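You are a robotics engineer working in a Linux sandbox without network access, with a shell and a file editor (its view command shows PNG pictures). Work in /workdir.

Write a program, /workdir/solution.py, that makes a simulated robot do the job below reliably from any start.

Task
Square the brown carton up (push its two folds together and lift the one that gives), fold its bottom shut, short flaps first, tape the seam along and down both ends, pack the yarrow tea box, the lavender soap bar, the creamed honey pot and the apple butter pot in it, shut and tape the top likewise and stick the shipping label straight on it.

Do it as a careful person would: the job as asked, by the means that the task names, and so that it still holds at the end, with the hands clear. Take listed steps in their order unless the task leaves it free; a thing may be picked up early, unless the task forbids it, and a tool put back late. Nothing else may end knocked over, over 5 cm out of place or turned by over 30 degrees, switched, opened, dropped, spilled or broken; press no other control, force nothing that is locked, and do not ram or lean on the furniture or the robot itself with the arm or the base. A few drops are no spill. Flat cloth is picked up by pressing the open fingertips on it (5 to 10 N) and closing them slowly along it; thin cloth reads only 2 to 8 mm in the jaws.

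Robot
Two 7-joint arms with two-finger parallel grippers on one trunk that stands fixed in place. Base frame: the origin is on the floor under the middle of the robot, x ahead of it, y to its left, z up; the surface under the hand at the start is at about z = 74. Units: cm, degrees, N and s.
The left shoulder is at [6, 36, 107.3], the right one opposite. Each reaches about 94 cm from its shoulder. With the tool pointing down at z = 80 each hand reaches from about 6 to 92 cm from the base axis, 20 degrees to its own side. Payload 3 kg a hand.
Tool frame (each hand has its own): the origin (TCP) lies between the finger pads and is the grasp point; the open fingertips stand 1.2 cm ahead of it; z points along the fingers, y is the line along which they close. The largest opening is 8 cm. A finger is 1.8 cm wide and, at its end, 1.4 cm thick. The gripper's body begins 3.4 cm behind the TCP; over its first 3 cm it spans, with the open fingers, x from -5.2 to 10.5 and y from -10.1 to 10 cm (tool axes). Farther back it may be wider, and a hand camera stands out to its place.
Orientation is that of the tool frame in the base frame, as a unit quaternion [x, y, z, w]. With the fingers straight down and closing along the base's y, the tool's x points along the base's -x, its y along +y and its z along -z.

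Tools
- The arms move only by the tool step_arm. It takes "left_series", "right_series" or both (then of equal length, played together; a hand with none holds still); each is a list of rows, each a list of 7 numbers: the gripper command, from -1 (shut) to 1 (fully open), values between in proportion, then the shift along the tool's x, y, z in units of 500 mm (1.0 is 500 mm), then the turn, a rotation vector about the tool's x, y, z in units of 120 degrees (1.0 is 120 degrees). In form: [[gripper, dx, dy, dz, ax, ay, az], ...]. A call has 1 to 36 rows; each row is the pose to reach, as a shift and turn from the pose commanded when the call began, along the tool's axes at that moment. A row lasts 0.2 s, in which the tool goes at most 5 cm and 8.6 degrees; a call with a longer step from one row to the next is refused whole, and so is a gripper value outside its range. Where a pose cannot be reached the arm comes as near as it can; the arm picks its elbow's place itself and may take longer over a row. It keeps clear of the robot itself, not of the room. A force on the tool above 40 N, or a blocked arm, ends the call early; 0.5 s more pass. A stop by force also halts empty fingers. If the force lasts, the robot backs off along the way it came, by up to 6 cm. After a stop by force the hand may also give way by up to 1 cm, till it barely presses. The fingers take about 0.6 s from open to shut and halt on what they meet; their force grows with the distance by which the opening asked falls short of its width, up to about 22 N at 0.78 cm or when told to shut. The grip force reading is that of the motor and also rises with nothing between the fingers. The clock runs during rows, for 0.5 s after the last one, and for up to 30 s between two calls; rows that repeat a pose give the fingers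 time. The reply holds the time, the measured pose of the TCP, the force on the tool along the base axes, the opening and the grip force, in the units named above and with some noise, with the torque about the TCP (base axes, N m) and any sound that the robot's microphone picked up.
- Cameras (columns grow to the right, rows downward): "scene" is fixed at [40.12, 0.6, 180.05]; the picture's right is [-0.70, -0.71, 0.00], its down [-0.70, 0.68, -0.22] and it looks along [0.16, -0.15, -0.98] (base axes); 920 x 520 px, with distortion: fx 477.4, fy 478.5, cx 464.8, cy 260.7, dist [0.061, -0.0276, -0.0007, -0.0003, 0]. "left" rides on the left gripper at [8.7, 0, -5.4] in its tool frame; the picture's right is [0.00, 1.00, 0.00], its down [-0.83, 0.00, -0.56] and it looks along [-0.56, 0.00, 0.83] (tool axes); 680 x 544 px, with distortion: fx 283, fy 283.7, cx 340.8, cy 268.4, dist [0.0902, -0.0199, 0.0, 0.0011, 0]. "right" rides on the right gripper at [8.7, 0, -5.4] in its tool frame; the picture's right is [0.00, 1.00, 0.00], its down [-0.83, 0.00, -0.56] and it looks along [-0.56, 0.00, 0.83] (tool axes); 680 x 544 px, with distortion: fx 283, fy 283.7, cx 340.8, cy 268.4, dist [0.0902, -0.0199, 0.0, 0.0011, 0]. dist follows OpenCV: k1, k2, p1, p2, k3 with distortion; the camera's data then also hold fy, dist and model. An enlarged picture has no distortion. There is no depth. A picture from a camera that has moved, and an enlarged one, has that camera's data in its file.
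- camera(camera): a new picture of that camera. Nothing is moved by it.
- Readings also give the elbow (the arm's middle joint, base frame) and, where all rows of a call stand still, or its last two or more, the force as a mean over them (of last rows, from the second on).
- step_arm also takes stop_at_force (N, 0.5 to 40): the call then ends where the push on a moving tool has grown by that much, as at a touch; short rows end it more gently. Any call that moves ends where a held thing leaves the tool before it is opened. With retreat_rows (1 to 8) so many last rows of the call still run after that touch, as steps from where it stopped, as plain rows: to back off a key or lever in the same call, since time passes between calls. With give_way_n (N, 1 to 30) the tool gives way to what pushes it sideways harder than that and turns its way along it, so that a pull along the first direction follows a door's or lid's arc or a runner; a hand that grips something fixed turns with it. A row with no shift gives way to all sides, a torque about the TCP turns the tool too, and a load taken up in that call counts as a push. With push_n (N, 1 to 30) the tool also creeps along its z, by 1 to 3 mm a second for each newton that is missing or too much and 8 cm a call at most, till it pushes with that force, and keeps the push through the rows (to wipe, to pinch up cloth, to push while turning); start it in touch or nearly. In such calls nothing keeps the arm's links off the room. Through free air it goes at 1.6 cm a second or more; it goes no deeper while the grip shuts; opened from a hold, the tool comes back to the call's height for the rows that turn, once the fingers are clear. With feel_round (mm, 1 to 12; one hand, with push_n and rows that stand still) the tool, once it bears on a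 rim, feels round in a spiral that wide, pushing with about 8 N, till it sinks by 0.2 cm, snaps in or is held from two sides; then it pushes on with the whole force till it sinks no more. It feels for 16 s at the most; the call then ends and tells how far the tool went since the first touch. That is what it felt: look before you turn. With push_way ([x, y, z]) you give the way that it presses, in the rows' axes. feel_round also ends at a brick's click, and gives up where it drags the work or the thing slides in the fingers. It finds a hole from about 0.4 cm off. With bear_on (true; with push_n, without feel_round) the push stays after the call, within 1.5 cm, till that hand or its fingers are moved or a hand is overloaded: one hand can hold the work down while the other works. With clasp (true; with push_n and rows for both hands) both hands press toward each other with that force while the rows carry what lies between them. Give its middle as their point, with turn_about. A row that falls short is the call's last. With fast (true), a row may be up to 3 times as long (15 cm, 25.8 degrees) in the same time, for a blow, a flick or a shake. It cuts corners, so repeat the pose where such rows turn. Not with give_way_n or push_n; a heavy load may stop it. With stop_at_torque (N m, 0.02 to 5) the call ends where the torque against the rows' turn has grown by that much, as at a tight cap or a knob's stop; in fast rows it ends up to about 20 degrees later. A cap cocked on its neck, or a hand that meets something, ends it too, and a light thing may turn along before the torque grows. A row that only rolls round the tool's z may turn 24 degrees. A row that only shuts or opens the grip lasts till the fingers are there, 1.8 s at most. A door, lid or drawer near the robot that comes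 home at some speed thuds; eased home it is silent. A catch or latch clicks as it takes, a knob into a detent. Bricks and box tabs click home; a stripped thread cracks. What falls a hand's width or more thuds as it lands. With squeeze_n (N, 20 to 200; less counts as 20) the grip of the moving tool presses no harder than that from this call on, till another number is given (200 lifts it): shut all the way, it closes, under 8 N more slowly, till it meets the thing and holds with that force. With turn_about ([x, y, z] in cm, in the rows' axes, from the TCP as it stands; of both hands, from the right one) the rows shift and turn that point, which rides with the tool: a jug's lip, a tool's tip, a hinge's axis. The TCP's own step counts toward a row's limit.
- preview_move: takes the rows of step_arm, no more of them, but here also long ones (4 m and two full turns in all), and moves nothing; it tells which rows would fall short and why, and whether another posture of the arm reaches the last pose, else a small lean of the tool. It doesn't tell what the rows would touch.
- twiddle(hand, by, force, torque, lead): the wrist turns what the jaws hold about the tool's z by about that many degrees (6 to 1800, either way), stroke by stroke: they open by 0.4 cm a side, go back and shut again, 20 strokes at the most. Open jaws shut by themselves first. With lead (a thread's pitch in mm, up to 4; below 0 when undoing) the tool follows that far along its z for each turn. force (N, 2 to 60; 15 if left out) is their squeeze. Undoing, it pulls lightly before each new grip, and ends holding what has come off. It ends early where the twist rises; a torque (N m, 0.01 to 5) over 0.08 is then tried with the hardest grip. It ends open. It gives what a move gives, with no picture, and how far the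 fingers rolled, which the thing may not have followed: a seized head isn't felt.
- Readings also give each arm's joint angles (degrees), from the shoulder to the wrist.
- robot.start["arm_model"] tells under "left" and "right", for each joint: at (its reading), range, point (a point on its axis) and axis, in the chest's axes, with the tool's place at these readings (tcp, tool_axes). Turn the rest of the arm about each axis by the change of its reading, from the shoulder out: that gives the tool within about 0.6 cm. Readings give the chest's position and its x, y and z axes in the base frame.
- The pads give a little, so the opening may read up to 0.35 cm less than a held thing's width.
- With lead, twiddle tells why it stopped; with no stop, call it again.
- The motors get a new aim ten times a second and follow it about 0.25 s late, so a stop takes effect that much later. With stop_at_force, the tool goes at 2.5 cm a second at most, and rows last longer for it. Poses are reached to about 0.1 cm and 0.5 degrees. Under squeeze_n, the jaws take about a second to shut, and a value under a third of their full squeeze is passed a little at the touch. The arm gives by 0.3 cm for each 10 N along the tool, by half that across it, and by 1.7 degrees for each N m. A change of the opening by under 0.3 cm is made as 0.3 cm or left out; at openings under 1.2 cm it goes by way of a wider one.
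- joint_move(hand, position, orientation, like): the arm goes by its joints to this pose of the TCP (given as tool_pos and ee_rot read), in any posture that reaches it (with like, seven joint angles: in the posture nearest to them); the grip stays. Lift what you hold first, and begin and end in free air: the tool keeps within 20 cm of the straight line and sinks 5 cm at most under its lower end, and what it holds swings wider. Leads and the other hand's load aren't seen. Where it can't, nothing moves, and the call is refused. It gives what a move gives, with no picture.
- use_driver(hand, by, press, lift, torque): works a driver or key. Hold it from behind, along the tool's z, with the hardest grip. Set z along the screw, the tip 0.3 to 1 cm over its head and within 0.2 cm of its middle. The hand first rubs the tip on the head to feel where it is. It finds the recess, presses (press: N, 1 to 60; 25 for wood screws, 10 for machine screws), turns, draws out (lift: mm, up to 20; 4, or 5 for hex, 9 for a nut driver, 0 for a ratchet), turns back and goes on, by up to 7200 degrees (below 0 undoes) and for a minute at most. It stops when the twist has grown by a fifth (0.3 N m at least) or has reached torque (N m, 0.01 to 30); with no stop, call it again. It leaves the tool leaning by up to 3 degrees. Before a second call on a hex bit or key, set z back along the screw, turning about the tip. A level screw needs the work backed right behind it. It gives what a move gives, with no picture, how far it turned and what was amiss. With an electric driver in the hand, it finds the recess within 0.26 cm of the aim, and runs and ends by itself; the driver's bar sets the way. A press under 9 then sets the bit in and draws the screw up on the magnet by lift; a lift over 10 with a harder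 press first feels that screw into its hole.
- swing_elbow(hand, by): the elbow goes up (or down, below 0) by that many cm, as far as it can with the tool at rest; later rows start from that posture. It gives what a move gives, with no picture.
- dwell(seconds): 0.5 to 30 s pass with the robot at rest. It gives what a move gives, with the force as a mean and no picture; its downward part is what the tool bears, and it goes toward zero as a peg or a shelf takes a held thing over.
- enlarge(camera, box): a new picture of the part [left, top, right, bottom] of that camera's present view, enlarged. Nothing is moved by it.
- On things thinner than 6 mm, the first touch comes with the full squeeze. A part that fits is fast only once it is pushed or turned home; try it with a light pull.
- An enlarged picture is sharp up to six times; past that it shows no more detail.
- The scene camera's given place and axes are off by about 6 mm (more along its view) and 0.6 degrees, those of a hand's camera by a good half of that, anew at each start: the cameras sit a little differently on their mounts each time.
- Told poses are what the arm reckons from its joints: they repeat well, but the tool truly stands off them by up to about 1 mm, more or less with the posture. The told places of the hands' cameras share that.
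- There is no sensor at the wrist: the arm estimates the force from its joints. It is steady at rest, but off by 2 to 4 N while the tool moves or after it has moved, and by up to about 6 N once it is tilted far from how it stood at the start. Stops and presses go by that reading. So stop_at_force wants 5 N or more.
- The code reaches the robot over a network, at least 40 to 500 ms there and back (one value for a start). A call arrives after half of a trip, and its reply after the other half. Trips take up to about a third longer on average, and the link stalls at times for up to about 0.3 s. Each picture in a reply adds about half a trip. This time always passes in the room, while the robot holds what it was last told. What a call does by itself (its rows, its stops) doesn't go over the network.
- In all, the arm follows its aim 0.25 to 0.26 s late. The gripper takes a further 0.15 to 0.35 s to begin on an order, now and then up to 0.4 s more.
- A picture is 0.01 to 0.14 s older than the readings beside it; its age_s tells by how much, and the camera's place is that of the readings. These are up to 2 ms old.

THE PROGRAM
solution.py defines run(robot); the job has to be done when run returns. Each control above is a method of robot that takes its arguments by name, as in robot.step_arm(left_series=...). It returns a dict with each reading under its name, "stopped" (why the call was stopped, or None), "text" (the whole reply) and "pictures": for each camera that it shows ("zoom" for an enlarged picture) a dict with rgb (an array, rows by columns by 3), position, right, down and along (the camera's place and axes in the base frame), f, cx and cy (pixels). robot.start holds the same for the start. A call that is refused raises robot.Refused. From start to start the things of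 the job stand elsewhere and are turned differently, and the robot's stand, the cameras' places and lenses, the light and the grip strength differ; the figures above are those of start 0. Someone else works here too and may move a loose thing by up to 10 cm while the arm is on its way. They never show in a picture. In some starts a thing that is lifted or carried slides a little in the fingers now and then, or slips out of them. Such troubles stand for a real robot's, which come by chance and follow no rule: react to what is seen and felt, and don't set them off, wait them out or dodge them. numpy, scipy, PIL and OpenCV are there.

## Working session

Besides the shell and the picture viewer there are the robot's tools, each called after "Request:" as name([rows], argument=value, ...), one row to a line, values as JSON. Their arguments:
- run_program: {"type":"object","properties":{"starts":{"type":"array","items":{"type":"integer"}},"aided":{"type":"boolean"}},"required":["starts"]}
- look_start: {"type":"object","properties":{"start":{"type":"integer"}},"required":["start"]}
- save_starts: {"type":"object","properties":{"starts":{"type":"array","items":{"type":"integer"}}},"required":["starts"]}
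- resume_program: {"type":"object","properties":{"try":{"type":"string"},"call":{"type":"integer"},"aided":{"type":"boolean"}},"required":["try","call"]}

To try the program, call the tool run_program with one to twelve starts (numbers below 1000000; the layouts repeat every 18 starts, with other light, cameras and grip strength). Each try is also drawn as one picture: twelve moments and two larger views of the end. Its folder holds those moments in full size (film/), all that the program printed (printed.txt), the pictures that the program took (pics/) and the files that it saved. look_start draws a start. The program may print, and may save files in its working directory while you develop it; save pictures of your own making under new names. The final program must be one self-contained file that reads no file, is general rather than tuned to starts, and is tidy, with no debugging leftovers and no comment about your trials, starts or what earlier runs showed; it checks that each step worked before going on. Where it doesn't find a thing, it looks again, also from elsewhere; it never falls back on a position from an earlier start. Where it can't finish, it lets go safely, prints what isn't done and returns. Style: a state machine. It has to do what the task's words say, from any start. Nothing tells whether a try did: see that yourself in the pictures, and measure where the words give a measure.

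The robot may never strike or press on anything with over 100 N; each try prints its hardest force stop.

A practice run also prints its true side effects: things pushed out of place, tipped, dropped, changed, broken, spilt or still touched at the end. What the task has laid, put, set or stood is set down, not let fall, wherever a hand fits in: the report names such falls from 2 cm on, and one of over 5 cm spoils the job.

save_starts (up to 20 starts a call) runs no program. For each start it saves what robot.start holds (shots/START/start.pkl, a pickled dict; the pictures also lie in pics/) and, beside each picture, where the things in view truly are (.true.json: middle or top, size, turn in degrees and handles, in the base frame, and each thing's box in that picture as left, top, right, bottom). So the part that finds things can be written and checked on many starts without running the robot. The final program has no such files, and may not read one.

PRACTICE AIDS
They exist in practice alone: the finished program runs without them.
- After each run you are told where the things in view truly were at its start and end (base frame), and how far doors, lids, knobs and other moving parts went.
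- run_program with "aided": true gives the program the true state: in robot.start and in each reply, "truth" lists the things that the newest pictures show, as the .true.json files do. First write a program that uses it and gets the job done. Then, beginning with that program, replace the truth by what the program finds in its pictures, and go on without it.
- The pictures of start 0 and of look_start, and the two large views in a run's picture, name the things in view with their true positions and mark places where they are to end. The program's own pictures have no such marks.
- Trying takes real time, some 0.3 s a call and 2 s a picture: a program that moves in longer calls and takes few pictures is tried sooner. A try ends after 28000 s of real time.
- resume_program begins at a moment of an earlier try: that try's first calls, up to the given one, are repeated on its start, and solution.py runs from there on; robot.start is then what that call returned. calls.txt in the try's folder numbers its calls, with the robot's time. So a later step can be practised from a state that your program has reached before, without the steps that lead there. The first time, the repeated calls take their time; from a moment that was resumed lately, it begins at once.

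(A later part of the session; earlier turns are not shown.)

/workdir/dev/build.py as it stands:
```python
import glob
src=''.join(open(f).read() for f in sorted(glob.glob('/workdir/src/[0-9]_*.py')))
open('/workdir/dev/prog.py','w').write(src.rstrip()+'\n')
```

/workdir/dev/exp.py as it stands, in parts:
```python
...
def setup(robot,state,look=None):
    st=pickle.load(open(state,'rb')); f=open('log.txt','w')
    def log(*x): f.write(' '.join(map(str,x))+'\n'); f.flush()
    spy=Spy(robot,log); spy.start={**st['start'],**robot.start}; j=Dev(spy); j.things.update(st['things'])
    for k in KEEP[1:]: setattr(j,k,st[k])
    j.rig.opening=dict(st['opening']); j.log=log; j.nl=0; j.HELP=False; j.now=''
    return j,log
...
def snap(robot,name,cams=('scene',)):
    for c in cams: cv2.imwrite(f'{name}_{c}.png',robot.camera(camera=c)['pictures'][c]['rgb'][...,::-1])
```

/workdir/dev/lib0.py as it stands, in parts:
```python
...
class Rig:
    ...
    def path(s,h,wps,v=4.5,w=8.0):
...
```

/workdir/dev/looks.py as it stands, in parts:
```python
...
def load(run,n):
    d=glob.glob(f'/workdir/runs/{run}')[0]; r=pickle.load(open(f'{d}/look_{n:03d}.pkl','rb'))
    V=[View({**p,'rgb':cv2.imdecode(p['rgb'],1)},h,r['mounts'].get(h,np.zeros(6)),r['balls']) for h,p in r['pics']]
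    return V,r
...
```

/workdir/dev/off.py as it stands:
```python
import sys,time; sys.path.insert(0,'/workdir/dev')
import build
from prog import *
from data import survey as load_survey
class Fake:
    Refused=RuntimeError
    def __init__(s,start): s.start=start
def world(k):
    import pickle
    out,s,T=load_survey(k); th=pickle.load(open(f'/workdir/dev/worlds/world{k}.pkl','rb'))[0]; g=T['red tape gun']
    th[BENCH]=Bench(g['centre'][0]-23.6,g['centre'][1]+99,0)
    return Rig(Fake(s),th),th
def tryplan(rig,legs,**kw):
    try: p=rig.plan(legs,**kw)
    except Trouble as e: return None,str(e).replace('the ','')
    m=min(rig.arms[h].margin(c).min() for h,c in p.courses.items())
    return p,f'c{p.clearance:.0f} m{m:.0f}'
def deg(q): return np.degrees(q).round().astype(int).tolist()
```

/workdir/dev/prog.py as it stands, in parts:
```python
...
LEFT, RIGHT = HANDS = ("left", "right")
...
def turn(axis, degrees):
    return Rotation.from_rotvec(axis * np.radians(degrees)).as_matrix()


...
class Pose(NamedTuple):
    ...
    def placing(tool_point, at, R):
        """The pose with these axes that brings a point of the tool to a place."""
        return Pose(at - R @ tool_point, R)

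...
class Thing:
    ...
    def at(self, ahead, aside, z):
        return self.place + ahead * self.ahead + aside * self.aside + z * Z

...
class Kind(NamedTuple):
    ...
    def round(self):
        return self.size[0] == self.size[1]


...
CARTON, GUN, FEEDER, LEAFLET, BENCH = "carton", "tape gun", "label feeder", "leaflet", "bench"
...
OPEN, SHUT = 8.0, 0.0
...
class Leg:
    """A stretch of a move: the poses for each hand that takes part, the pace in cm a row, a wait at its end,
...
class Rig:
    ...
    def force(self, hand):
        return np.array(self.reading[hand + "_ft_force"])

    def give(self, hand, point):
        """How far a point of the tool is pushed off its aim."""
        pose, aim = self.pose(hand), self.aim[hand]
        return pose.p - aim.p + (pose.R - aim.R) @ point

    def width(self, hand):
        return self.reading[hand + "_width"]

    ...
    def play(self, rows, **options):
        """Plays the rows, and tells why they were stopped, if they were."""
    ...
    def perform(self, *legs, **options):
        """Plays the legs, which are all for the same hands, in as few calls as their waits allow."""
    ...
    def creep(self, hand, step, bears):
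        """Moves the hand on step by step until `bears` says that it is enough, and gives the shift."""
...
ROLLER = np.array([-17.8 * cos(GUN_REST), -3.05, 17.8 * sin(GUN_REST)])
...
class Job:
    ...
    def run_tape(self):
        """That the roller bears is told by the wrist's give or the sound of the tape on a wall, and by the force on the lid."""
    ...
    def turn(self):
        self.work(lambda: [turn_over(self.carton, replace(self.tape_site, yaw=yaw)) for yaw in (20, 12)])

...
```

```bash
cd /workdir; tail -n +261 src/6_job*; cat dev/wrap.py dev/exp.py dev/dry.py; cat solution.py
```

```text
        self.rig.perform(*leave)

    def plan_carry(self, name, goal, yaw, goal_yaw, height):
        good = self.things[name]
        reach, lift, lower, leave = carry(good, goal, yaw, goal_yaw, height)
        self.rig.check(reach + lift, jaws_for(good), [name])
        return self.rig.plan(reach + lift + lower + leave, jaws_for(good), [name] + [CARTON] * (goal.foot > TABLE))

    def carry_good(self, name, goal_for, yaw, goal_yaw, height):
        """Takes the good, sees how it sits in the fingers, sets it down at its goal and finds it there."""
        good, planned = self.things[name], goal_for()
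        reach, lift, lower, _ = carry(good, planned, yaw, goal_yaw, height)
        self.take(LEFT, reach, good.kind.size[1], squeeze_n=20)
        self.rig.perform(*lift)
        shift = self.rig.aim[LEFT].p - lower[-1].poses[LEFT][-1].p
        self.things[name] = nominal = HeldGood(*(planned.place + shift)[:2], planned.yaw, name, planned.foot + shift[2] - 0.15)
        try:
            views = self.look(*[CARTON] * (planned.foot > TABLE))
        finally:
            self.things[name] = good
        held, goal = locate(nominal, views, [], (3, 3), 10 * (not good.kind.round)) or nominal, goal_for()
        aim = goal.put(goal.place + nominal.place - held.place, yaw=goal.yaw + nominal.yaw - held.yaw,
                       foot=goal.foot + nominal.foot - held.foot)
        _, _, lower, leave = carry(good, aim, yaw, goal_yaw, height)
        self.set_down(LEFT, lower, jaws_for(good), leave)
        self.things[name] = goal
        self.look(name)

    def free_places(self, good):
        """Places on the bench where the good is clear of the work and of the other things, the best first."""
        bench, places, needed = self.things[BENCH], [], np.vstack([self.keep_out, self.needed])
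        others = [block for name, thing in self.things.items() if name not in (good.name, BENCH) for block in thing.blocks()]
        for x, y in product(np.arange(bench.x + 5, 80, 2), np.arange(-10, bench.y - 5, 2)):
            place = good.put((x, y))
            near, out = room(place.balls(), others), room(needed, place.blocks())
            if near > 1.2 and out > 1.2 and not place.is_near(good, 3, 90):
                places.append((0.08 * np.linalg.norm(place.place - good.place) - min(near, 5) - 0.5 * min(out, 4), place))
        return (place for _, place in sorted(places, key=lambda entry: entry[0]) if self.is_handy(place))

    def slide_free(self, name):
        """Slides a good that the hand cannot take to where it can."""
        good = self.things[name]

        def plan_for(option):
            goal, hand, roll, yaw = option
            return self.rig.plan(slide(good, goal, hand, yaw, roll), OPEN if roll else SHUT, [name])

        def options():
            for far, bearing in product((4, 7, 10, 14, 18), (180, 160, 200, 135, 225, 90, 270)):
                goal = good.put(good.place + far * heading(bearing))
                if goal.x > self.things[BENCH].x + 6 and goal.y < self.things[BENCH].y - 6:
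                    try:
                        self.check_way(name, np.vstack([where.balls() for where in good.way_to(goal)]))
                        self.plan_take(goal.toward(good, 1.5 / far))
                    except Trouble:
                        continue
                    yield from ((goal, LEFT, 0, yaw) for yaw in range(-180, 91, 30))
                    yield from ((goal, RIGHT, roll, yaw) for roll, yaw in ((12, 110), (-12, -70)))

        (goal, hand, roll, yaw), plan = cheapest(options(), plan_for)
        self.approach(plan, {hand: OPEN if roll else SHUT}, name)
        self.rig.perform(*slide(self.things[name], goal, hand, yaw, roll))
        self.rig.trail, self.things[name] = [], goal
        self.rig.grip({hand: OPEN})
        self.look(name)

    def can_take(self, name):
        """Whether the hand gets at the good, or would once another good is out of its way."""
        try:
            return bool(self.plan_take(self.things[name]))
        except Trouble as trouble:
            if isinstance(trouble, Blocked) and trouble.name in KINDS:
                raise
            return False

    # ---- states

    def survey(self):
        self.things.update(survey(self.views_all_round(), self.mounts))
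        for name in (BENCH, CARTON, GUN, FEEDER, *KINDS):
            if name not in self.things:
                raise Lost(f"the {name} is not in sight")
        self.choose_sites()

    def lay_out(self):
        self.work(lambda: [drag_flat(self.carton, self.flat_site, lean) for lean in (5, -3, -10)])

    def make_room(self):
        name, good = self.in_way, self.things[self.in_way]
        if not self.can_take(name):
            return self.slide_free(name)
        options = ((goal, yaw) for goal in self.free_places(good) for yaw in grasp_yaws(good))
        (goal, yaw), plan = cheapest(options, lambda option: self.plan_carry(name, option[0], option[1], option[1], 9), 6)
        self.approach(plan, {LEFT: jaws_for(good)}, name)
        self.carry_good(name, lambda: goal, yaw, yaw, 9)
        return None

    def open_up(self):
        self.work(lambda: [push_folds(self.carton, 0.15 * self.attempt)])

    def square(self):
        ways = (11, 8, 5, 2) if self.carton.corner < 45 else (0,)
        self.work(lambda: [square_up(self.carton, along, 10 + 6 * self.attempt) for along in ways])

    def stand(self):
        self.work(lambda: [stand_up(self.carton, replace(self.fold_site, yaw=yaw)) for yaw in (72, 80, 90)])

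    def spread(self):
        self.work(lambda: [spread_long_flaps(self.carton, self.fold_site)])

    def fold_short(self):
        self.work(lambda: [fold_short_flaps(self.carton, 8 + 7 * self.attempt)])

    def fold_long(self):
        self.work(lambda: [fold_long_flaps(self.carton, self.tape_site, 18 + 4 * self.attempt)])

    def tape(self):
        self.approach(self.plan_move(whole_taping(self.carton, self.things[GUN])), {LEFT: OPEN, RIGHT: 4.4}, GUN, CARTON)
        reach, lift, lower, leave = fetch_gun(self.things[GUN])
        self.take(RIGHT, reach, 2.2, squeeze_n=20)
        gun = self.things.pop(GUN)
        try:
            self.rig.perform(*lift)
            self.rig.grip({RIGHT: SHUT}, squeeze_n=200)
            self.rig.load[RIGHT] = (GUN_BALLS,)
            self.run_tape()
            self.set_down(RIGHT, lower, 4.4, leave)
        finally:
            self.things[GUN] = gun
        return self.inspect

    def run_tape(self):
        """That the roller bears is told by the wrist's give or the sound of the tape on a wall, and by the force on the lid."""
        rig = self.rig
        rig.perform(*tape_seam(self.carton).hover)
        self.look(CARTON)
        carton = self.carton
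        self.carton_guesses = [replace(carton, sealed=False, **LONG_AJAR), replace(carton, sealed=True, **ALL_SHUT)]
        rig.perform(*tape_seam(carton).to_far_end)
        shift = rig.creep(RIGHT, -0.2 * carton.ahead, lambda: rig.give(RIGHT, ROLLER) @ carton.ahead > 0.45)
        rig.perform(*tape_seam(carton, shift).to_lid)
        free = rig.force(RIGHT)[2]
        shift += rig.creep(RIGHT, -0.1 * Z, lambda: rig.force(RIGHT)[2] - free > 8)
        rig.perform(*tape_seam(carton, shift).far_half)
        rig.grip({LEFT: 4})
        rig.perform(*tape_seam(carton, shift).to_near_end)
        rig.sounds = ""
        shift += rig.creep(RIGHT, 0.15 * carton.ahead, lambda: "rip" in rig.sounds or rig.give(RIGHT, ROLLER) @ carton.ahead < -0.27)
        taping = tape_seam(carton, shift)
        rig.perform(*taping.down_near_end)
        rig.sounds = ""
        for cut in taping.cuts:
            if "snap" not in rig.sounds:
                rig.perform(cut)
        rig.perform(*taping.leave)

    def inspect(self):
        """Looks at the tape from both ends of the carton."""
        self.rig.come_free()
        views = []
        for end in (1, -1):
            self.rig.begin(cheapest(HANDS, lambda hand: self.rig.plan(watch_end(self.carton, hand, end), OPEN, []))[1])
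            views += self.views()
        self.find_carton(views)
        if self.carton.sealed and tape_shows(self.carton, views):
            self.taped.append(self.carton.stance)

    def turn(self):
        self.work(lambda: [turn_over(self.carton, replace(self.tape_site, yaw=yaw)) for yaw in (20, 12)])

    def place_for(self, name):
        kind, carton = KINDS[name], self.carton
        foot = self.packed[kind.rests_on].top if kind.rests_on else TABLE + CARD
        return Good(*carton.at(0, kind.aside, 0)[:2], carton.yaw + 90, name, foot)

    def pack(self):
        name = list(KINDS)[len(self.packed)]
        if not self.can_take(name):
            return self.slide_free(name)
        goal_yaw = self.carton.yaw - 270
        yaw, plan = cheapest(grasp_yaws(self.things[name]), lambda yaw: self.plan_carry(name, self.place_for(name), yaw, goal_yaw, 23), 12)
        self.approach(plan, {LEFT: jaws_for(self.things[name])}, name)
        self.carry_good(name, lambda: self.place_for(name), yaw, goal_yaw, 23)
        self.packed[name] = self.things.pop(name)
        return None

    def stick(self):
        (reach, peel), (lay, leave) = peel_label(self.things[FEEDER]), lay_label(self.carton)
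        self.approach(self.rig.plan(reach + peel + lay + leave, 2.7, [FEEDER, CARTON]), {LEFT: 2.7}, FEEDER)
        reach, peel = peel_label(self.things[FEEDER])
        self.rig.perform(*reach)
        self.rig.grip({LEFT: SHUT}, squeeze_n=200)
        self.rig.perform(*peel)
        feeder = self.things[FEEDER]
        if is_there(Label(feeder.x, feeder.y, feeder.yaw), self.views(), [], 0.5):
            raise Trouble("the label is still on its feeder")
        self.rig.perform(*lay_label(self.carton)[0][:1])
        self.look(CARTON)
        lay, leave = lay_label(self.carton)
        self.rig.perform(*lay[1:])
        self.rig.grip({LEFT: 1.0})
        self.rig.trail, self.label = [], Label(*self.carton.at(0, LABEL_ASIDE, 0)[:2], self.carton.yaw, self.carton.lid + 0.05)
        self.rig.perform(*leave)

    def press(self):
        def find_label():
            seen = locate(self.label, self.look(CARTON), [], (6, 6))
            if not seen:
                raise Lost("the label is not on the carton")
            return seen

        self.rig.grip({LEFT: OPEN})
        self.rig.begin(self.rig.plan(press_label(self.label), SHUT, [CARTON]))
        self.label = find_label()
        self.rig.grip({LEFT: SHUT})
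        self.rig.perform(*press_label(self.label))
        self.rig.grip({LEFT: OPEN})
        self.rig.trail = []
        self.label, self.pressed = find_label(), True

    def recover(self):
        """Frees the hands, and looks for the loose things from several sides: near their last places, then all over."""
        self.rig.come_free()
        views = self.views_all_round()
        self.find_carton(views)
        for name in [name for name in (GUN, *KINDS) if name in self.things]:
            others = shapes_of(self.things, [name])
            seen = locate(self.things[name], views, others) or search_bench(name, self.things[BENCH], views, others)
            if not seen:
                raise Lost(f"the {name} is not in sight")
            self.things[name] = seen

    def finish(self):
        self.rig.come_free()
        self.rig.rest()
        self.finished = True
        return self.finish


def run(robot):
    Job(robot).run()
import sys,time,pickle,os,json; sys.path.insert(0,'/workdir/dev')
import prog
from prog import *
def true_carton(T,g):
    walls=[np.array(t['centre']) for n,t in T.items() if n=='brown carton' or (n.startswith('brown carton') and n.endswith('wall'))]
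    flaps=[t for n,t in T.items() if n.endswith('flap')]
    if len(walls)+len(flaps)<3: return None
    def parts(c):
        B=replace(c,sealed=False).blocks(); return np.array([b.centre for b in B[::3]]),np.array([b.centre-b.axes[:,1]*FLAP/2-b.axes[:,2]*CARD/2 for i,b in enumerate(B) if i%3])
    def mk(v): return replace(g,x=v[0],y=v[1],yaw=v[2],corner=v[3])
    def res(v):
        W,H=parts(mk(v)); near=lambda P,p:(P-p)[np.linalg.norm(P-p,axis=1).argmin()]
        return np.concatenate([near(W,w) for w in walls]+[near(H,np.array(f['pivot'])) for f in flaps]+[[.001*(v[3]-g.corner)]])
    corners=[g.corner]+([T[n]['now'] for n in('brown carton right wall',) if n in T] if g.stance==LYING else [])
    r=min((least_squares(res,[g.x+dx,g.y+dy,g.yaw,c]) for c in corners for dx,dy in((0,0),(6,0),(-6,0),(0,6),(0,-6))),key=lambda r:r.cost)
    if np.sqrt(2*r.cost/(len(walls)+len(flaps)))>.7: return None
    c=mk(r.x); H=parts(c)[1]
    if g.stance!=LYING:
        for f in flaps:
            i=np.linalg.norm(H-f['pivot'],axis=1).argmin()
            if i%2==0: c=replace(c,**{('right','far','left','near')[i//2]:f['now']})
    return c
def true_thing(n,T,g):
    if n==CARTON: return true_carton(T,g)
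    t=T.get({GUN:'red tape gun',FEEDER:'shipping label'}.get(n,n))
    if t is None: return None
    y=t['yaw']+90*(n==FEEDER)
    if n in KINDS: return replace(g,x=t['centre'][0],y=t['centre'][1],yaw=g.yaw if KINDS[n].round else g.yaw+wrap(y-g.yaw,180),foot=t['foot_top_z'][0])
    return replace(g,x=t['centre'][0],y=t['centre'][1],yaw=y)
def short(t):
    if t is None: return '-'
    return ' '.join(f'{getattr(t,n):.{1 if n in("x","y","yaw","foot") else 0}f}' for n in tuple(t.FITTED+t.ANGLES)+(('foot',) if type(t) is Good else ()))
class Spy:
    def __init__(s,robot,log): s.r=robot; s.log=log; s.n=0; s.start=robot.start; s.Refused=robot.Refused; s.pics=[]; s.T={}; s.t=0
    def __getattr__(s,name):
        f=getattr(s.r,name)
        def g(**k):
            s.n+=1; r=f(**k); s.t=r.get('t',s.t)
            if name=='camera':
                s.pics.append((k['camera'],dict(r['pictures'][k['camera']]))); s.T.update({t['name']:t for t in r.get('truth',[])})
            else:
                F=' '.join(f"{h[0]}F{np.round(r[h+'_ft_force']).astype(int).tolist()} w{r[h+'_width']:.2f}" for h in HANDS)
                heard=' '.join(l for l in r['text'].splitlines() if 'heard' in l)
                s.log(f"    #{s.n} t{s.t:.0f} {name} {''.join(h[0]+str(len(k.get(h+'_series',[]))) for h in HANDS if h+'_series' in k)}{k.get('hand','')} {F} {r['stopped'] or ''} {heard}"+(' REACH' if 'out of reach' in r['text'] else ''))
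            return r
        return g
KEEP=('things','mounts','flat_site','fold_site','tape_site','packed','taped','label','in_way','pressed','carton_guesses','keep_out','needed')
class Dev(Job):
    HELP=False
    def views(s):
        s.robot.pics=[]; s.robot.T={}; v=Job.views(s); s.nl+=1
        pics=[(h,{**p,'rgb':cv2.imencode('.png',p['rgb'])[1]}) for h,p in s.robot.pics]
        s.rec=dict(pics=pics,T=dict(s.robot.T),balls=np.vstack([p for h in HANDS for p in s.rig.balls(h)]),things=dict(s.things),mounts={h:m.copy() for h,m in s.mounts.items()},state=s.now,call=s.robot.n)
        pickle.dump(s.rec,open(f'look_{s.nl:03d}.pkl','wb')); return v
    def look(s,*names,**kw):
        before=dict(s.things); t0=time.time(); lost=None; v=None
        try: v=Job.look(s,*names,**kw)
        except Lost as e: lost=e
        for n in s.things:
            if n in names or s.things[n]!=before[n]:
                tr=true_thing(n,s.robot.T,before[n]); seen=s.things[n]
                bad=tr is not None and (lost is not None or not seen.is_near(tr,.7,3) or any(abs(getattr(seen,a)-getattr(tr,a))>6 for a in seen.FITTED[3:]+seen.ANGLES))
                s.log(f"  look {s.nl} {n[:6]} seen {short(seen)} | true {short(tr)} | {time.time()-t0:.0f}s"+(' LOST' if lost else '')+(' BAD' if bad else ''))
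                if bad and s.HELP: s.things[n]=tr; lost=None
        if lost: raise lost
        return v or []
    def find_carton(s,v):
        g=(s.carton_guesses or [s.carton])[-1]
        try: Job.find_carton(s,v); g=s.carton
        finally: s.log(f"  find {s.nl} carton {s.carton.stance} sealed {s.carton.sealed} seen {short(s.carton)} | true {short(true_thing(CARTON,s.robot.T,g))}")
    def approach(s,plan,*a):
        s.log(f'  plan c{plan.clearance:.1f} m{plan.margin:.0f}'); return Job.approach(s,plan,*a)
def run(robot,HELP=False,resume=None,stop_at=None):
    f=open('log.txt','w')
    def log(x): f.write(x+'\n'); f.flush()
    spy=Spy(robot,log); j=Dev(spy) if not resume else None
    if resume:
        st=pickle.load(open(resume,'rb')); spy.start={**st['start'],**st['reading']}; j=Dev(spy); spy.n=st['n']
        j.things.update(st['things'])
        for k in KEEP[1:]: setattr(j,k,st[k])
        j.rig.aim,j.rig.opening=st['aim'],st['opening']
    j.log=log; j.nl=0; j.HELP=HELP; j.now=''; t0=time.time()
    def wrap_state(name):
        fn=getattr(j,name)
        def g():
            j.now=name; log(f'{name} call {spy.n} t{spy.t:.0f} real {time.time()-t0:.0f}')
            if stop_at and stop_at(name,j): j.finished=True; return g
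            keep=lambda d:{k:v for k,v in d.items() if k not in('pictures','truth')}
            pickle.dump({**{k:getattr(j,k) for k in KEEP},'start':keep(spy.start),'reading':keep(j.rig.reading),'aim':j.rig.aim,'opening':j.rig.opening,'n':spy.n},open(f'state_{spy.n}.pkl','wb'))
            if name=='survey' and resume: return None
            try: return fn()
            except Trouble as e: log(f'  !! {type(e).__name__}: {e}'); raise
        g.__name__=name; setattr(j,name,g)
    for name in 'survey lay_out make_room open_up square stand spread fold_short fold_long tape turn pack stick press finish recover inspect'.split(): wrap_state(name)
    j.run(); log(f'end call {spy.n} t{spy.t:.0f} real {time.time()-t0:.0f}')
# experiments from a resumed moment
import sys,pickle; sys.path.insert(0,'/workdir/dev')
from wrap import *
def setup(robot,state,look=None):
    st=pickle.load(open(state,'rb')); f=open('log.txt','w')
    def log(*x): f.write(' '.join(map(str,x))+'\n'); f.flush()
    spy=Spy(robot,log); spy.start={**st['start'],**robot.start}; j=Dev(spy); j.things.update(st['things'])
    for k in KEEP[1:]: setattr(j,k,st[k])
    j.rig.opening=dict(st['opening']); j.log=log; j.nl=0; j.HELP=False; j.now=''
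    return j,log
def angles(r): return ' '.join(f"{t['name'][13:].replace(' flap','').replace('bottom','b').replace('top','t')}:{t['now']:.0f}" for t in r.get('truth',[]) if 'now' in t and t['name'].startswith('brown'))
def snap(robot,name,cams=('scene',)):
    for c in cams: cv2.imwrite(f'{name}_{c}.png',robot.camera(camera=c)['pictures'][c]['rgb'][...,::-1])
# kinematic dry run of the whole job on the fitted worlds
import sys,time,pickle; sys.path.insert(0,'/workdir/dev')
from off import *
import prog
class Sim:
    Refused=RuntimeError
    def __init__(s,start):
        s.start=start; s.r=dict(start); s.n=0; s.t=0; s.notes=[]
        rig=Rig(s,{}); s.arms=rig.arms; s.q={h:rig.posture(h) for h in HANDS}; s.aim={h:rig.pose(h) for h in HANDS}; s.w={h:8. for h in HANDS}
    def reply(s,stopped=None):
        r={'stopped':stopped,'text':''}; s.n+=1; s.t+=.7
        for h in HANDS:
            r[h+'_tool_pos']=s.aim[h].p; r[h+'_ee_rot']=Rotation.from_matrix(s.aim[h].R).as_quat(); r[h+'_joint angles']=np.degrees(s.q[h]); r[h+'_width']=s.w[h]; r[h+'_ft_force']=[0,0,0]
        return r
    def step_arm(s,**k):
        for h in HANDS:
            a=s.aim[h]; rows=k.get(h+'_series',[]); assert len(rows)<=36; last=a
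            for r in rows:
                p=Pose(a.p+a.R@np.array(r[1:4])*50,a.R@Rotation.from_rotvec(np.array(r[4:])*120,degrees=True).as_matrix())
                assert np.linalg.norm(p.p-last.p)<5 and np.linalg.norm(last.turn_to(p))<8.6; last=p
                s.arms[h].low[3]=.5; q,ok=s.arms[h].solve(p,s.q[h][None],8)
                if not ok[0]: return s.reply('out of reach '+h)
                s.q[h]=q[0]; s.aim[h]=p; w=(r[0]+1)*4; s.w[h]=w if w>0 else s.held
        s.t+=.2*max(len(k.get(h+'_series',[])) for h in HANDS)
        return s.reply()
    def dwell(s,seconds): s.t+=seconds; return s.reply()
    def joint_move(s,hand,position,orientation,like):
        s.q[hand]=np.radians(like); s.aim[hand]=s.arms[hand].pose(s.q[hand]); s.t+=2; return s.reply()
class Dry(Job):
    def views(s): return []
    def find_carton(s,v): s.things[CARTON]=(s.carton_guesses or [s.carton])[-1]; s.carton_guesses=[]
    def look(s,*n,**k): s.looks+=1; return []
    def take(s,hand,reach,width,**o): s.robot.held=width; return Job.take(s,hand,reach,width,**o)
    def approach(s,plan,*a): s.log[-1]+=f' c{plan.clearance:.0f}m{plan.margin:.0f}'; return Job.approach(s,plan,*a)
    def slide_free(s,n): s.log[-1]+=' SLIDE '+n[:4]; return Job.slide_free(s,n)
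    def carry_good(s,n,*a): s.log[-1]+=' '+n[:4]; return Job.carry_good(s,n,*a)
    def state_after(s,t,st):
        s.log[-1]+=f' !{t}'.replace('the ',''); n=Job.state_after(s,t,st); s.log.append(n.__name__); return n
    def next_state(s):
        st=Job.next_state(s); s.log.append(st.__name__[:9].replace('fold_','')); return st
prog.print=lambda *a:None
prog.locate=lambda g,*a,**k:g; prog.tape_shows=lambda *a:True; prog.is_there=lambda *a:False
import re
def brief(L):
    L=[l for l in L if not re.fullmatch(r'(lay_out|open_up|square|stand|spread|shor|long|tape|turn|stick|pack)? ?(c[2-9]m(1[2-9]|[2-9].)|c1.m..)?( ....)?|press|finish',l)]
    return ','.join(L)[:420]
for k in map(int,sys.argv[1:]):
    rig,th=world(k); sim=Sim(rig.robot.start); sim.held=0; prog.survey=lambda v,m:dict(th); j=Dry(sim); j.log=['']; j.looks=0; t0=time.time()
    j.run(); print(k,f'{time.time()-t0:.0f}s calls {sim.n} looks {j.looks} T{sim.t:.0f}',[(round(c.x),c.y,c.yaw) for c in (j.flat_site,j.fold_site,j.tape_site) if c],'OK' if not j.not_done() else 'FAIL',brief(j.log),flush=True)
import sys; sys.path.insert(0,'/workdir/dev')
from exp import *
def run(robot):
    j,log=setup(robot,'/workdir/runs/055_start55/state_270.pkl')
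    r=pickle.load(open('/workdir/runs/055_start55/look_048.pkl','rb'))
    rig=j.rig; rig.opening={LEFT:OPEN,RIGHT:SHUT}; c=r['things'][CARTON]; j.things[CARTON]=c; gun=j.things.pop(GUN)
    B=np.column_stack([c.ahead,c.aside,Z]); o=c.at(0,0,c.lid); play=rig.play
    j.robot.log=lambda x:None
    def logged(*a,**k):
        n=len(rig.sounds); s=play(*a,**k); a=rig.aim[RIGHT]
        log(np.round((a.p+a.R@ROLLER-o)@B,1)[::2],'give',np.round(rig.give(RIGHT,ROLLER)@B,2)[::2],'F',np.round(rig.force(RIGHT)@B,0)[::2],'L',round(rig.force(LEFT)[2]),rig.sounds[n:].replace("heard:","")); return s
    rig.play=logged
    j.run_tape(); rig.play=play
    _,_,lower,leave=fetch_gun(gun); j.set_down(RIGHT,lower,4.4,leave); j.things[GUN]=gun; j.inspect(); log(j.taped)
```

```bash
cd /workdir; ls runs | tail -12; cat runs/060_start55/log.txt | head -40; echo; cat runs/061_start55/log.txt | head -40; cat dev/stub.py; cat dev/par.sh; nproc
```

```text
057_start55
058_start42
058_start49
058_start55
058_start62
058_start63
058_start64
058_start65
058_start66
059_start55
060_start55
061_start55
[15. 10.] give [-0.04 -0.05] F [ 1. -7.] L 0 
  look 1 carton seen 57.0 -21.0 20.8 90 42 88 39 90 | true 57.0 -21.0 20.7 90 42 88 39 91 | 5s
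[12.8 -5.2] give [0.74 0.12] F [ 4. -7.] L 18 rip
[11.5  1.2] give [0.09 0.03] F [ 0. -8.] L 19 rip
[11.5  1.1] give [0.02 0.04] F [-1. -8.] L 18 
[11.5  1. ] give [ 0.04 -0.  ] F [-1. -6.] L 18 
[11.5  0.9] give [0.05 0.1 ] F [-1. -5.] L 18 
[11.5  0.8] give [0.05 0.19] F [-0.  1.] L 18 rip
[3.5 0.8] give [0.27 0.18] F [-0.  4.] L 0 rip, rip
[3.5 0.8] give [0.27 0.18] F [-0.  3.] L 0 
[-13.1  -1.2] give [-0.19 -0.13] F [-1. -7.] L 10 rip, rip, ripheard: rip, rip, rip
[-12.9  -1.2] give [-0.3  -0.25] F [-4. -6.] L 10 rip
[-12.8  -1.2] give [-0.28 -0.18] F [-6. -5.] L 10 
[-12.6  -1.2] give [-0.28 -0.22] F [-6. -5.] L 10 
[-12.5  -1.2] give [-0.27 -0.14] F [-5. -6.] L 10 
[-12.3  -1.2] give [-0.32 -0.19] F [-5. -7.] L 11 
[-12.2  -1.2] give [-0.42 -0.25] F [-7. -6.] L 10 
[-12.2  -5.6] give [-0.39 -0.19] F [-6. -4.] L 10 rip, snap, rip
[-12.2  -5.6] give [-0.56 -0.03] F [-12.   1.] L 10 snap
[-15.1   6.6] give [ 0.01 -0.01] F [-0. -6.] L -1 
  find 3 carton upright sealed True seen 57.3 -21.0 20.7 91 | true 57.2 -21.0 21.0 90
['bottom up', 'upright']

[15. 10.] give [-0.04 -0.05] F [ 1. -7.] L 0 
  look 1 carton seen 57.0 -21.0 20.8 90 42 88 39 90 | true - | 4s
[12.8 -5.2] give [0.73 0.06] F [ 4. -7.] L 18  rip
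[11.5  1.2] give [0.05 0.02] F [-0. -8.] L 18  rip
[11.5  1.1] give [-0.05 -0.03] F [-1. -7.] L 18 
[11.5  1. ] give [-0.04  0.02] F [-1. -8.] L 18 
[11.5  0.9] give [-0.03  0.09] F [-1. -3.] L 18  rip
[11.5  0.8] give [-0.01  0.18] F [-1.  1.] L 18 
[3.5 0.8] give [0.12 0.17] F [-1.  2.] L 0  rip, rip
[3.5 0.8] give [0.1  0.17] F [-2.  3.] L 0 
[-13.4  -1.2] give [-0.08 -0.12] F [ 1. -6.] L 11  rip, rip, rip rip, rip, rip
[-13.2  -1.2] give [-0.07 -0.02] F [-0. -5.] L 11 
[-13.1  -1.2] give [-0.17 -0.16] F [-3. -6.] L 11 
[-12.9  -1.2] give [-0.29 -0.18] F [-3. -6.] L 10  rip
[-12.8  -5.4] give [-0.32 -0.24] F [-4. -5.] L 10  rip, snap, rip
[-12.8  -5.4] give [-0.34 -0.15] F [-6. -6.] L 10  snap
[-15.5   6.6] give [ 0.   -0.05] F [-0. -8.] L -1 
import sys; sys.path.insert(0,'/workdir/dev')
import wrap
def run(robot): wrap.run(robot,HELP=False)
#!/bin/bash
# usage: par.sh script "args1" "args2"
export OMP_NUM_THREADS=1 OPENBLAS_NUM_THREADS=1; cd /workdir; python3 dev/build.py
python3 $1 $2 > /tmp/a.txt 2>&1 & sleep 2; python3 $1 $3 > /tmp/b.txt 2>&1; wait; cat /tmp/a.txt /tmp/b.txt
2
```

```bash
cd /workdir; python3 dev/build.py; cat > solution.py <<'EOF'
import sys; sys.path.insert(0,'/workdir/dev')
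from exp import *
import prog
def run(robot):
    j,log=setup(robot,'/workdir/runs/055_start55/state_270.pkl')
    r=pickle.load(open('/workdir/runs/055_start55/look_048.pkl','rb'))
    rig=j.rig; rig.opening={LEFT:OPEN,RIGHT:SHUT}; c=r['things'][CARTON]; j.things[CARTON]=c; gun=j.things.pop(GUN)
    B=np.column_stack([c.ahead,c.aside,Z]); o=c.at(0,0,c.lid); play=rig.play
    j.robot.log=lambda x:None
    def logged(rows,**k):
        a=rig.aim[RIGHT]; p=(a.p+a.R@ROLLER-o)@B
        n=len(rows[RIGHT]) if RIGHT in rows else 0
        fine=p[0]<-12 and -5<p[2]<-.5 and n>4
        for i in (range(n) if fine else [None]):
            m=len(rig.sounds); s=play({h:v[i:i+1]*2 for h,v in rows.items()} if fine else rows,**k); a=rig.aim[RIGHT]
            log(np.round((a.p+a.R@ROLLER-o)@B,1)[::2],'give',np.round(rig.give(RIGHT,ROLLER)@B,2)[::2],'F',np.round(rig.force(RIGHT)@B,0)[::2],'w',rig.width(RIGHT),rig.sounds[m:].replace("heard:",""))
            if fine and i%3==0: snap(robot,f'd{i}',('right','left'))
        return s
    rig.play=logged
    j.run_tape(); rig.play=play
    snap(robot,'end',('right','scene'))
EOF
```

```text
(no output)
```

Request:
resume_program(try="055_start55", call=286)

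```text
start 55: the program ran to its end; ended at 825 s after 38 calls; force stops 0; side effects: order gun is still touched; picture: runs/062_start55/film.png
truly, at the start (base frame, cm): brown carton middle [51.5, -18.8, 74.2], turned -82.0 degrees; yarrow tea box middle [70.3, -6.6, 75.8], turned 137.0 degrees; brown carton inside top [47.1, -19.4, 82.8], turned -82.0 degrees; lavender soap bar middle [57.5, 16.4, 75.3], turned -48.0 degrees; creamed honey pot middle [46.9, 6.4, 76.0], turned -151.0 degrees; apple butter pot middle [44.4, 19.4, 76.0], turned -18.0 degrees; shipping label middle [74.9, 18.7, 81.5], turned -59.0 degrees; brown carton back top flap middle [63.3, -34.2, 75.2], turned to 0.0 degrees (shut 90.0, open 0.0); brown carton back wall middle [54.0, -35.6, 75.2], turned to 178.0 degrees (shut 90.0, open 0.0); brown carton front top flap middle [60.8, -17.4, 74.2], turned to 0.0 degrees (shut 90.0, open 0.0); brown carton left top flap middle [59.9, -14.0, 74.9], turned to 0.0 degrees (shut 90.0, open 0.0); brown carton left wall middle [51.0, -15.3, 74.9], turned to 2.0 degrees (shut 90.0, open 0.0); brown carton back bottom flap middle [44.7, -37.0, 75.2], turned to 0.0 degrees (shut 90.0, open 0.0); brown carton front bottom flap middle [42.2, -20.2, 74.2], turned to 0.0 degrees (shut 90.0, open 0.0); brown carton left bottom flap middle [42.1, -16.6, 74.9], turned to 0.0 degrees (shut 90.0, open 0.0); carton leaflet middle [91.0, -26.4, 87.3], turned -93.0 degrees
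truly, at the end (base frame, cm): brown carton middle [54.0, -12.9, 79.2], turned 21.0 degrees; shipping label middle [74.9, 18.7, 81.5], turned -59.0 degrees; red tape gun middle [40.8, -27.3, 106.0], turned 19.0 degrees; brown carton front top flap middle [55.5, -16.9, 84.3], turned to 90.3 degrees (shut 90.0, open 0.0); brown carton right top flap middle [64.4, -18.2, 83.9], turned to 90.4 degrees (shut 90.0, open 0.0); brown carton back top flap middle [58.6, -25.1, 84.3], turned to 90.2 degrees (shut 90.0, open 0.0); brown carton left top flap middle [49.7, -23.8, 83.8], turned to 90.8 degrees (shut 90.0, open 0.0); brown carton right wall middle [68.5, -16.7, 79.2], turned to 89.8 degrees (shut 90.0, open 0.0); brown carton left wall middle [45.7, -25.3, 79.2], turned to 89.8 degrees (shut 90.0, open 0.0); brown carton back wall middle [60.2, -29.1, 79.2], turned to 90.2 degrees (shut 90.0, open 0.0); label feeder middle [77.1, 20.0, 77.7], turned -59.0 degrees; carton leaflet middle [91.0, -26.4, 87.3], turned -93.0 degrees
truly, parts that move: brown carton back top flap turns from 90 (shut) to 0 (open) degrees: 0 at the start, 0 to 90.3 on the way, 90.2 at the end; brown carton back wall turns from 90 (shut) to 0 (open) degrees: 178 at the start, 90.2 to 178 on the way, 90.2 at the end; brown carton front top flap turns from 90 (shut) to 0 (open) degrees: 0 at the start, 0 to 90.3 on the way, 90.3 at the end; brown carton left top flap turns from 90 (shut) to 0 (open) degrees: 0 at the start, 0 to 90.9 on the way, 90.8 at the end; brown carton left wall turns from 90 (shut) to 0 (open) degrees: 2 at the start, 2 to 89.8 on the way, 89.8 at the end; brown carton back bottom flap turns from 90 (shut) to 0 (open) degrees: 0 at the start, 0 to 90 on the way, 90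 at the end; brown carton front bottom flap turns from 90 (shut) to 0 (open) degrees: 0 at the start, 0 to 90 on the way, 90 at the end; brown carton left bottom flap turns from 90 (shut) to 0 (open) degrees: 0 at the start, 0 to 89.8 on the way, 89.8 at the end
```

```bash
cd /workdir; tail -n +10 runs/062_start55/log.txt; ls runs/062_start55
```

```text
[3.5 0.7] give [0.19 0.28] F [0. 4.] w 2.18  rip, rip
[3.5 0.7] give [0.22 0.29] F [0. 4.] w 2.18 
[-13.4  -1.3] give [-0.03 -0.  ] F [-0. -9.] w 2.18  rip, rip, rip rip, rip, rip
[-13.2  -1.3] give [ 0.   -0.03] F [-2. -6.] w 2.18 
[-13.1  -1.3] give [-0.14 -0.08] F [-4. -6.] w 2.18 
[-12.9  -1.3] give [-0.27 -0.2 ] F [-5. -6.] w 2.18  rip
[-12.8  -1.5] give [-0.35 -0.22] F [-6. -5.] w 2.18 
[-12.8  -2. ] give [-0.32 -0.2 ] F [-5. -5.] w 2.18  rip
[-12.8  -2.5] give [-0.32 -0.09] F [-3. -6.] w 2.22 
[-12.8  -3. ] give [-0.32 -0.17] F [-4. -5.] w 2.22 
[-12.8  -3.5] give [-0.29 -0.17] F [-4. -4.] w 2.22 
[-12.8  -4. ] give [-0.32 -0.12] F [-3. -4.] w 2.22  rip
[-12.8  -4.5] give [-0.33 -0.17] F [-6. -3.] w 2.22 
[-12.8  -5. ] give [-0.29 -0.13] F [-6. -4.] w 2.22  snap, rip
[-12.8  -5.5] give [-0.28 -0.16] F [-3. -8.] w 2.22 
[-12.8  -5.5] give [-0.37 -0.06] F [-6. -5.] w 2.22  snap
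[-15.5   6.5] give [-0.01 -0.01] F [ 1. -6.] w 2.18 
calls.txt
d0_left.png
d0_right.png
d3_left.png
d3_right.png
d6_left.png
d6_right.png
end_right.png
end_scene.png
film
film.png
log.txt
look_001.pkl
pics
printed.txt
solution.py
```

```bash
cd /workdir/runs/062_start55; python3 -c "
import cv2,numpy as np
a=[cv2.imread(f) for f in ('d6_right.png','end_right.png')]
cv2.imwrite('/workdir/dev/m0.jpg',np.hstack(a))"; cat /workdir/dev/ends.py
```

```text
# crops of both ends from the inspect looks: ends.py RUN:n RUN:n ...
import sys; sys.path.insert(0,'/workdir/dev')
from looks import *
def crop(v,p,label,h=120,size=384):
    px=np.clip(v.project(np.array([p]))[0][0].astype(int),0,[679,543])
    im=(cv2.cvtColor(v.lab,cv2.COLOR_Lab2BGR)*255).clip(0,255).astype(np.uint8)
    im=cv2.copyMakeBorder(im,h,h,h,h,0)[px[1]:px[1]+2*h,px[0]:px[0]+2*h]; im=cv2.resize(im,(size,size)); cv2.putText(im,label,(5,20),0,.6,(0,255,255),2); return im
if __name__=='__main__':
    ims=[]
    for a in sys.argv[1:]:
        run,n=a.split(':')
        for k,end in((-1,1),(0,-1)):
            V,r=load(run,int(n)+k); c=r['things'][CARTON]
            v=min(V,key=lambda v:np.linalg.norm(v.camera.p-c.at(25*end,0,c.lid+20)))
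            ims.append(crop(v,c.at(6*end,0,c.lid),f'{run[-2:]} {n} {"far" if end>0 else "near"}',130,300))
    sheet(ims,min(4,len(ims)))
```

View /workdir/dev/m0.jpg

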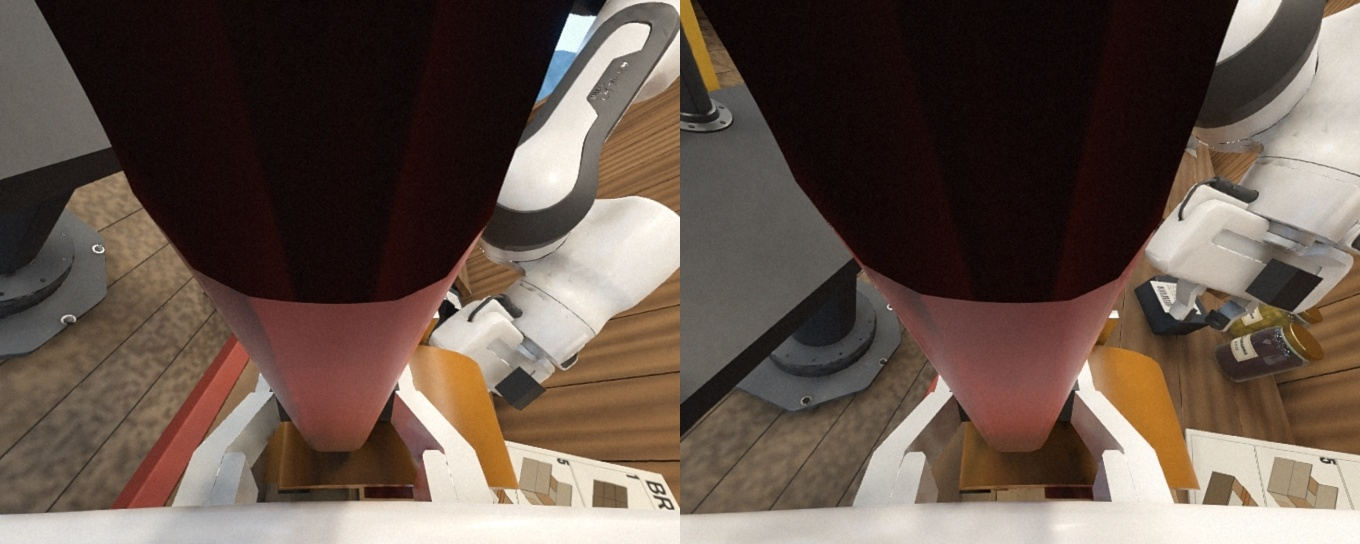

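```bash
cd /workdir; ls runs/00[1-4]*/ runs/00[1-4]*/pics | head -60; ls pics | head
```

```text
runs/002_start5/:
pics

runs/002_start5/pics:
000_left.json
000_left.png
000_right.json
000_right.png
000_scene.json
000_scene.png

runs/003_start8/:
calls.txt
film
film.png
gun.pkl
gun.png
leaf.pkl
leaf.png
leaf_z.pkl
leaf_z.png
pics
printed.txt
scene1.pkl
scene1.png
solution.py

runs/003_start8/pics:
000_left.json
000_left.png
000_right.json
000_right.png
000_scene.json
000_scene.png
002_right.json
002_right.png
003_zoom.json
003_zoom.png
006_right.json
006_right.png
007_scene.json
007_scene.png

runs/004_start8/:
calls.txt
cart_r.pkl
cart_r.png
cart_r_z.pkl
cart_r_z.png
feed.pkl
feed.png
feed_l.pkl
feed_l.png
feed_l_z.pkl
feed_l_z.png
feed_z.pkl
feed_z.png
film
film.png
gun_fl.pkl
```

View /workdir/runs/003_start8/leaf_z.png

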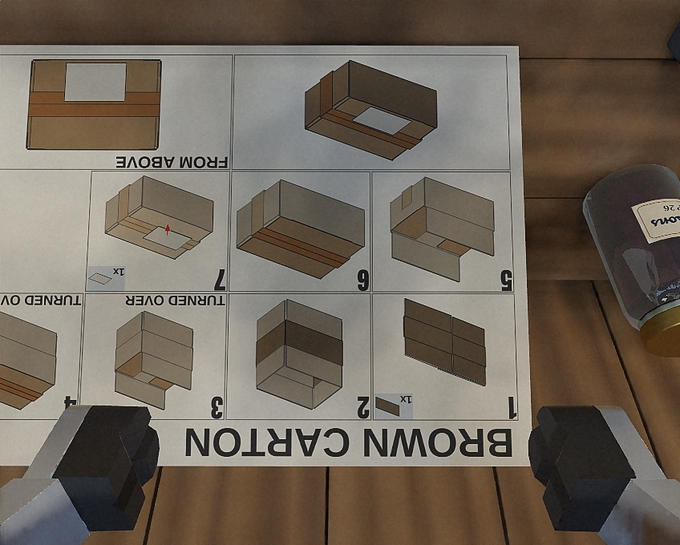

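```bash
cd /workdir; cat > solution.py <<'EOF'
import sys; sys.path.insert(0,'/workdir/dev')
from exp import *
import prog
class Done(Exception): pass
def run(robot):
    j,log=setup(robot,'/workdir/runs/055_start55/state_270.pkl')
    r=pickle.load(open('/workdir/runs/055_start55/look_048.pkl','rb'))
    rig=j.rig; rig.opening={LEFT:OPEN,RIGHT:SHUT}; c=r['things'][CARTON]; j.things[CARTON]=c; gun=j.things.pop(GUN)
    B=np.column_stack([c.ahead,c.aside,Z]); o=c.at(0,0,c.lid); creep=rig.creep
    j.robot.log=lambda x:None
    def go(dz,dl):
        a=rig.aim[RIGHT]; m=len(rig.sounds)
        rig.perform(Leg({RIGHT:[Pose.placing(ROLLER,a.p+a.R@ROLLER+dz*Z,turn(c.aside,-dl)@a.R)]*2},.5,0,2)); a=rig.aim[RIGHT]
        log(np.round((a.p+a.R@ROLLER-o)@B,1)[::2],dl,'give',np.round(rig.give(RIGHT,ROLLER)@B,2)[::2],'F',np.round(rig.force(RIGHT)@B,0)[::2],rig.sounds[m:].replace("heard:",""))
    def cr(h,step,bears):
        s=creep(h,step,bears)
        if step@c.ahead>.1:
            go(0,8)
            for i in range(11): go(-.5,0)
            for i in range(9): go(0,-3)
            raise Done
        return s
    rig.creep=cr
    try: j.run_tape()
    except Done: pass
EOF
```

```text
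(no output)
```

Request:
resume_program(try="055_start55", call=286)

```text
start 55: the program ran to its end; ended at 834 s after 41 calls; force stops 0; side effects: order carton front top is still touched; order gun is still touched; picture: runs/063_start55/film.png
truly, at the start (base frame, cm): brown carton middle [51.5, -18.8, 74.2], turned -82.0 degrees; yarrow tea box middle [70.3, -6.6, 75.8], turned 137.0 degrees; brown carton inside top [47.1, -19.4, 82.8], turned -82.0 degrees; lavender soap bar middle [57.5, 16.4, 75.3], turned -48.0 degrees; creamed honey pot middle [46.9, 6.4, 76.0], turned -151.0 degrees; apple butter pot middle [44.4, 19.4, 76.0], turned -18.0 degrees; shipping label middle [74.9, 18.7, 81.5], turned -59.0 degrees; brown carton back top flap middle [63.3, -34.2, 75.2], turned to 0.0 degrees (shut 90.0, open 0.0); brown carton back wall middle [54.0, -35.6, 75.2], turned to 178.0 degrees (shut 90.0, open 0.0); brown carton front top flap middle [60.8, -17.4, 74.2], turned to 0.0 degrees (shut 90.0, open 0.0); brown carton left top flap middle [59.9, -14.0, 74.9], turned to 0.0 degrees (shut 90.0, open 0.0); brown carton left wall middle [51.0, -15.3, 74.9], turned to 2.0 degrees (shut 90.0, open 0.0); brown carton back bottom flap middle [44.7, -37.0, 75.2], turned to 0.0 degrees (shut 90.0, open 0.0); brown carton front bottom flap middle [42.2, -20.2, 74.2], turned to 0.0 degrees (shut 90.0, open 0.0); brown carton left bottom flap middle [42.1, -16.6, 74.9], turned to 0.0 degrees (shut 90.0, open 0.0); carton leaflet middle [91.0, -26.4, 87.3], turned -93.0 degrees
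truly, at the end (base frame, cm): brown carton middle [54.4, -12.7, 79.2], turned 21.0 degrees; yarrow tea box middle [56.3, -18.0, 76.1], turned 112.0 degrees; lavender soap bar middle [56.4, -17.6, 79.2], turned 111.0 degrees; apple butter pot middle [59.4, -25.9, 80.5], turned 153.0 degrees; shipping label middle [74.9, 18.7, 81.5], turned -59.0 degrees; red tape gun middle [41.3, -27.1, 92.6], turned 20.0 degrees; brown carton front top flap middle [56.0, -16.8, 84.3], turned to 90.3 degrees (shut 90.0, open 0.0); brown carton right top flap middle [64.9, -18.0, 83.9], turned to 90.4 degrees (shut 90.0, open 0.0); brown carton right wall middle [68.9, -16.4, 79.2], turned to 89.8 degrees (shut 90.0, open 0.0); brown carton back top flap middle [59.2, -24.9, 84.3], turned to 90.1 degrees (shut 90.0, open 0.0); brown carton right bottom flap middle [64.9, -18.0, 74.5], turned to 89.7 degrees (shut 90.0, open 0.0); brown carton left top flap middle [50.2, -23.7, 83.8], turned to 90.8 degrees (shut 90.0, open 0.0); brown carton back wall middle [60.7, -28.9, 79.2], turned to 90.2 degrees (shut 90.0, open 0.0); brown carton left wall middle [46.2, -25.2, 79.2], turned to 89.8 degrees (shut 90.0, open 0.0); carton leaflet middle [91.0, -26.4, 87.3], turned -93.0 degrees; label feeder middle [77.1, 20.0, 77.7], turned -59.0 degrees
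truly, parts that move: brown carton back top flap turns from 90 (shut) to 0 (open) degrees: 0 at the start, 0 to 90.3 on the way, 90.1 at the end; brown carton back wall turns from 90 (shut) to 0 (open) degrees: 178 at the start, 90.2 to 178 on the way, 90.2 at the end; brown carton front top flap turns from 90 (shut) to 0 (open) degrees: 0 at the start, 0 to 90.3 on the way, 90.3 at the end; brown carton left top flap turns from 90 (shut) to 0 (open) degrees: 0 at the start, 0 to 90.9 on the way, 90.8 at the end; brown carton left wall turns from 90 (shut) to 0 (open) degrees: 2 at the start, 2 to 89.8 on the way, 89.8 at the end; brown carton back bottom flap turns from 90 (shut) to 0 (open) degrees: 0 at the start, 0 to 90 on the way, 90 at the end; brown carton front bottom flap turns from 90 (shut) to 0 (open) degrees: 0 at the start, 0 to 0 on the way, 0 at the end; brown carton left bottom flap turns from 90 (shut) to 0 (open) degrees: 0 at the start, 0 to 89.8 on the way, 89.8 at the end
```

```bash
cd /workdir; cat runs/063_start55/log.txt
```

```text
  look 1 carton seen 57.0 -21.0 20.8 90 42 88 39 90 | true - | 4s
[-12.9  -1.4] 8 give [-0.18 -0.22] F [-2. -7.] 
[-12.9  -1.9] 0 give [-0.15 -0.14] F [-4. -5.] 
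[-12.9  -2.4] 0 give [-0.14 -0.11] F [-4. -5.]  rip
[-12.9  -2.9] 0 give [-0.14 -0.17] F [-3. -3.] 
[-12.9  -3.4] 0 give [-0.17 -0.09] F [-4. -6.] 
[-12.9  -3.9] 0 give [-0.14 -0.17] F [-3. -6.] 
[-12.9  -4.4] 0 give [-0.18 -0.13] F [-3. -5.] 
[-12.9  -4.9] 0 give [-0.13 -0.07] F [-3. -4.] 
[-12.9  -5.4] 0 give [-0.15 -0.17] F [-3. -5.] 
[-12.9  -5.9] 0 give [-0.13 -0.12] F [-2. -7.]  snap, rip
[-12.9  -6.4] 0 give [-0.14 -0.13] F [-4. -5.] 
[-12.9  -6.9] 0 give [-0.15 -0.12] F [-5. -5.]  rip
[-12.9  -6.9] -3 give [-0.16 -0.14] F [-4. -5.] 
[-12.9  -6.9] -3 give [-0.15 -0.07] F [-2. -5.] 
[-12.9  -6.9] -3 give [-0.14 -0.09] F [-4. -5.] 
[-12.9  -6.9] -3 give [-0.16 -0.05] F [-3. -7.] 
[-12.9  -6.9] -3 give [-0.16 -0.07] F [-3. -8.] 
[-12.9  -6.9] -3 give [-0.34  0.03] F [-10.  -2.] 
[-12.9  -6.9] -3 give [-0.49  0.04] F [-13.   1.] 
[-12.9  -6.9] -3 give [-0.64  0.09] F [-15.   2.] 
[-12.9  -6.9] -3 give [-0.65  0.27] F [-17.  10.] 
```

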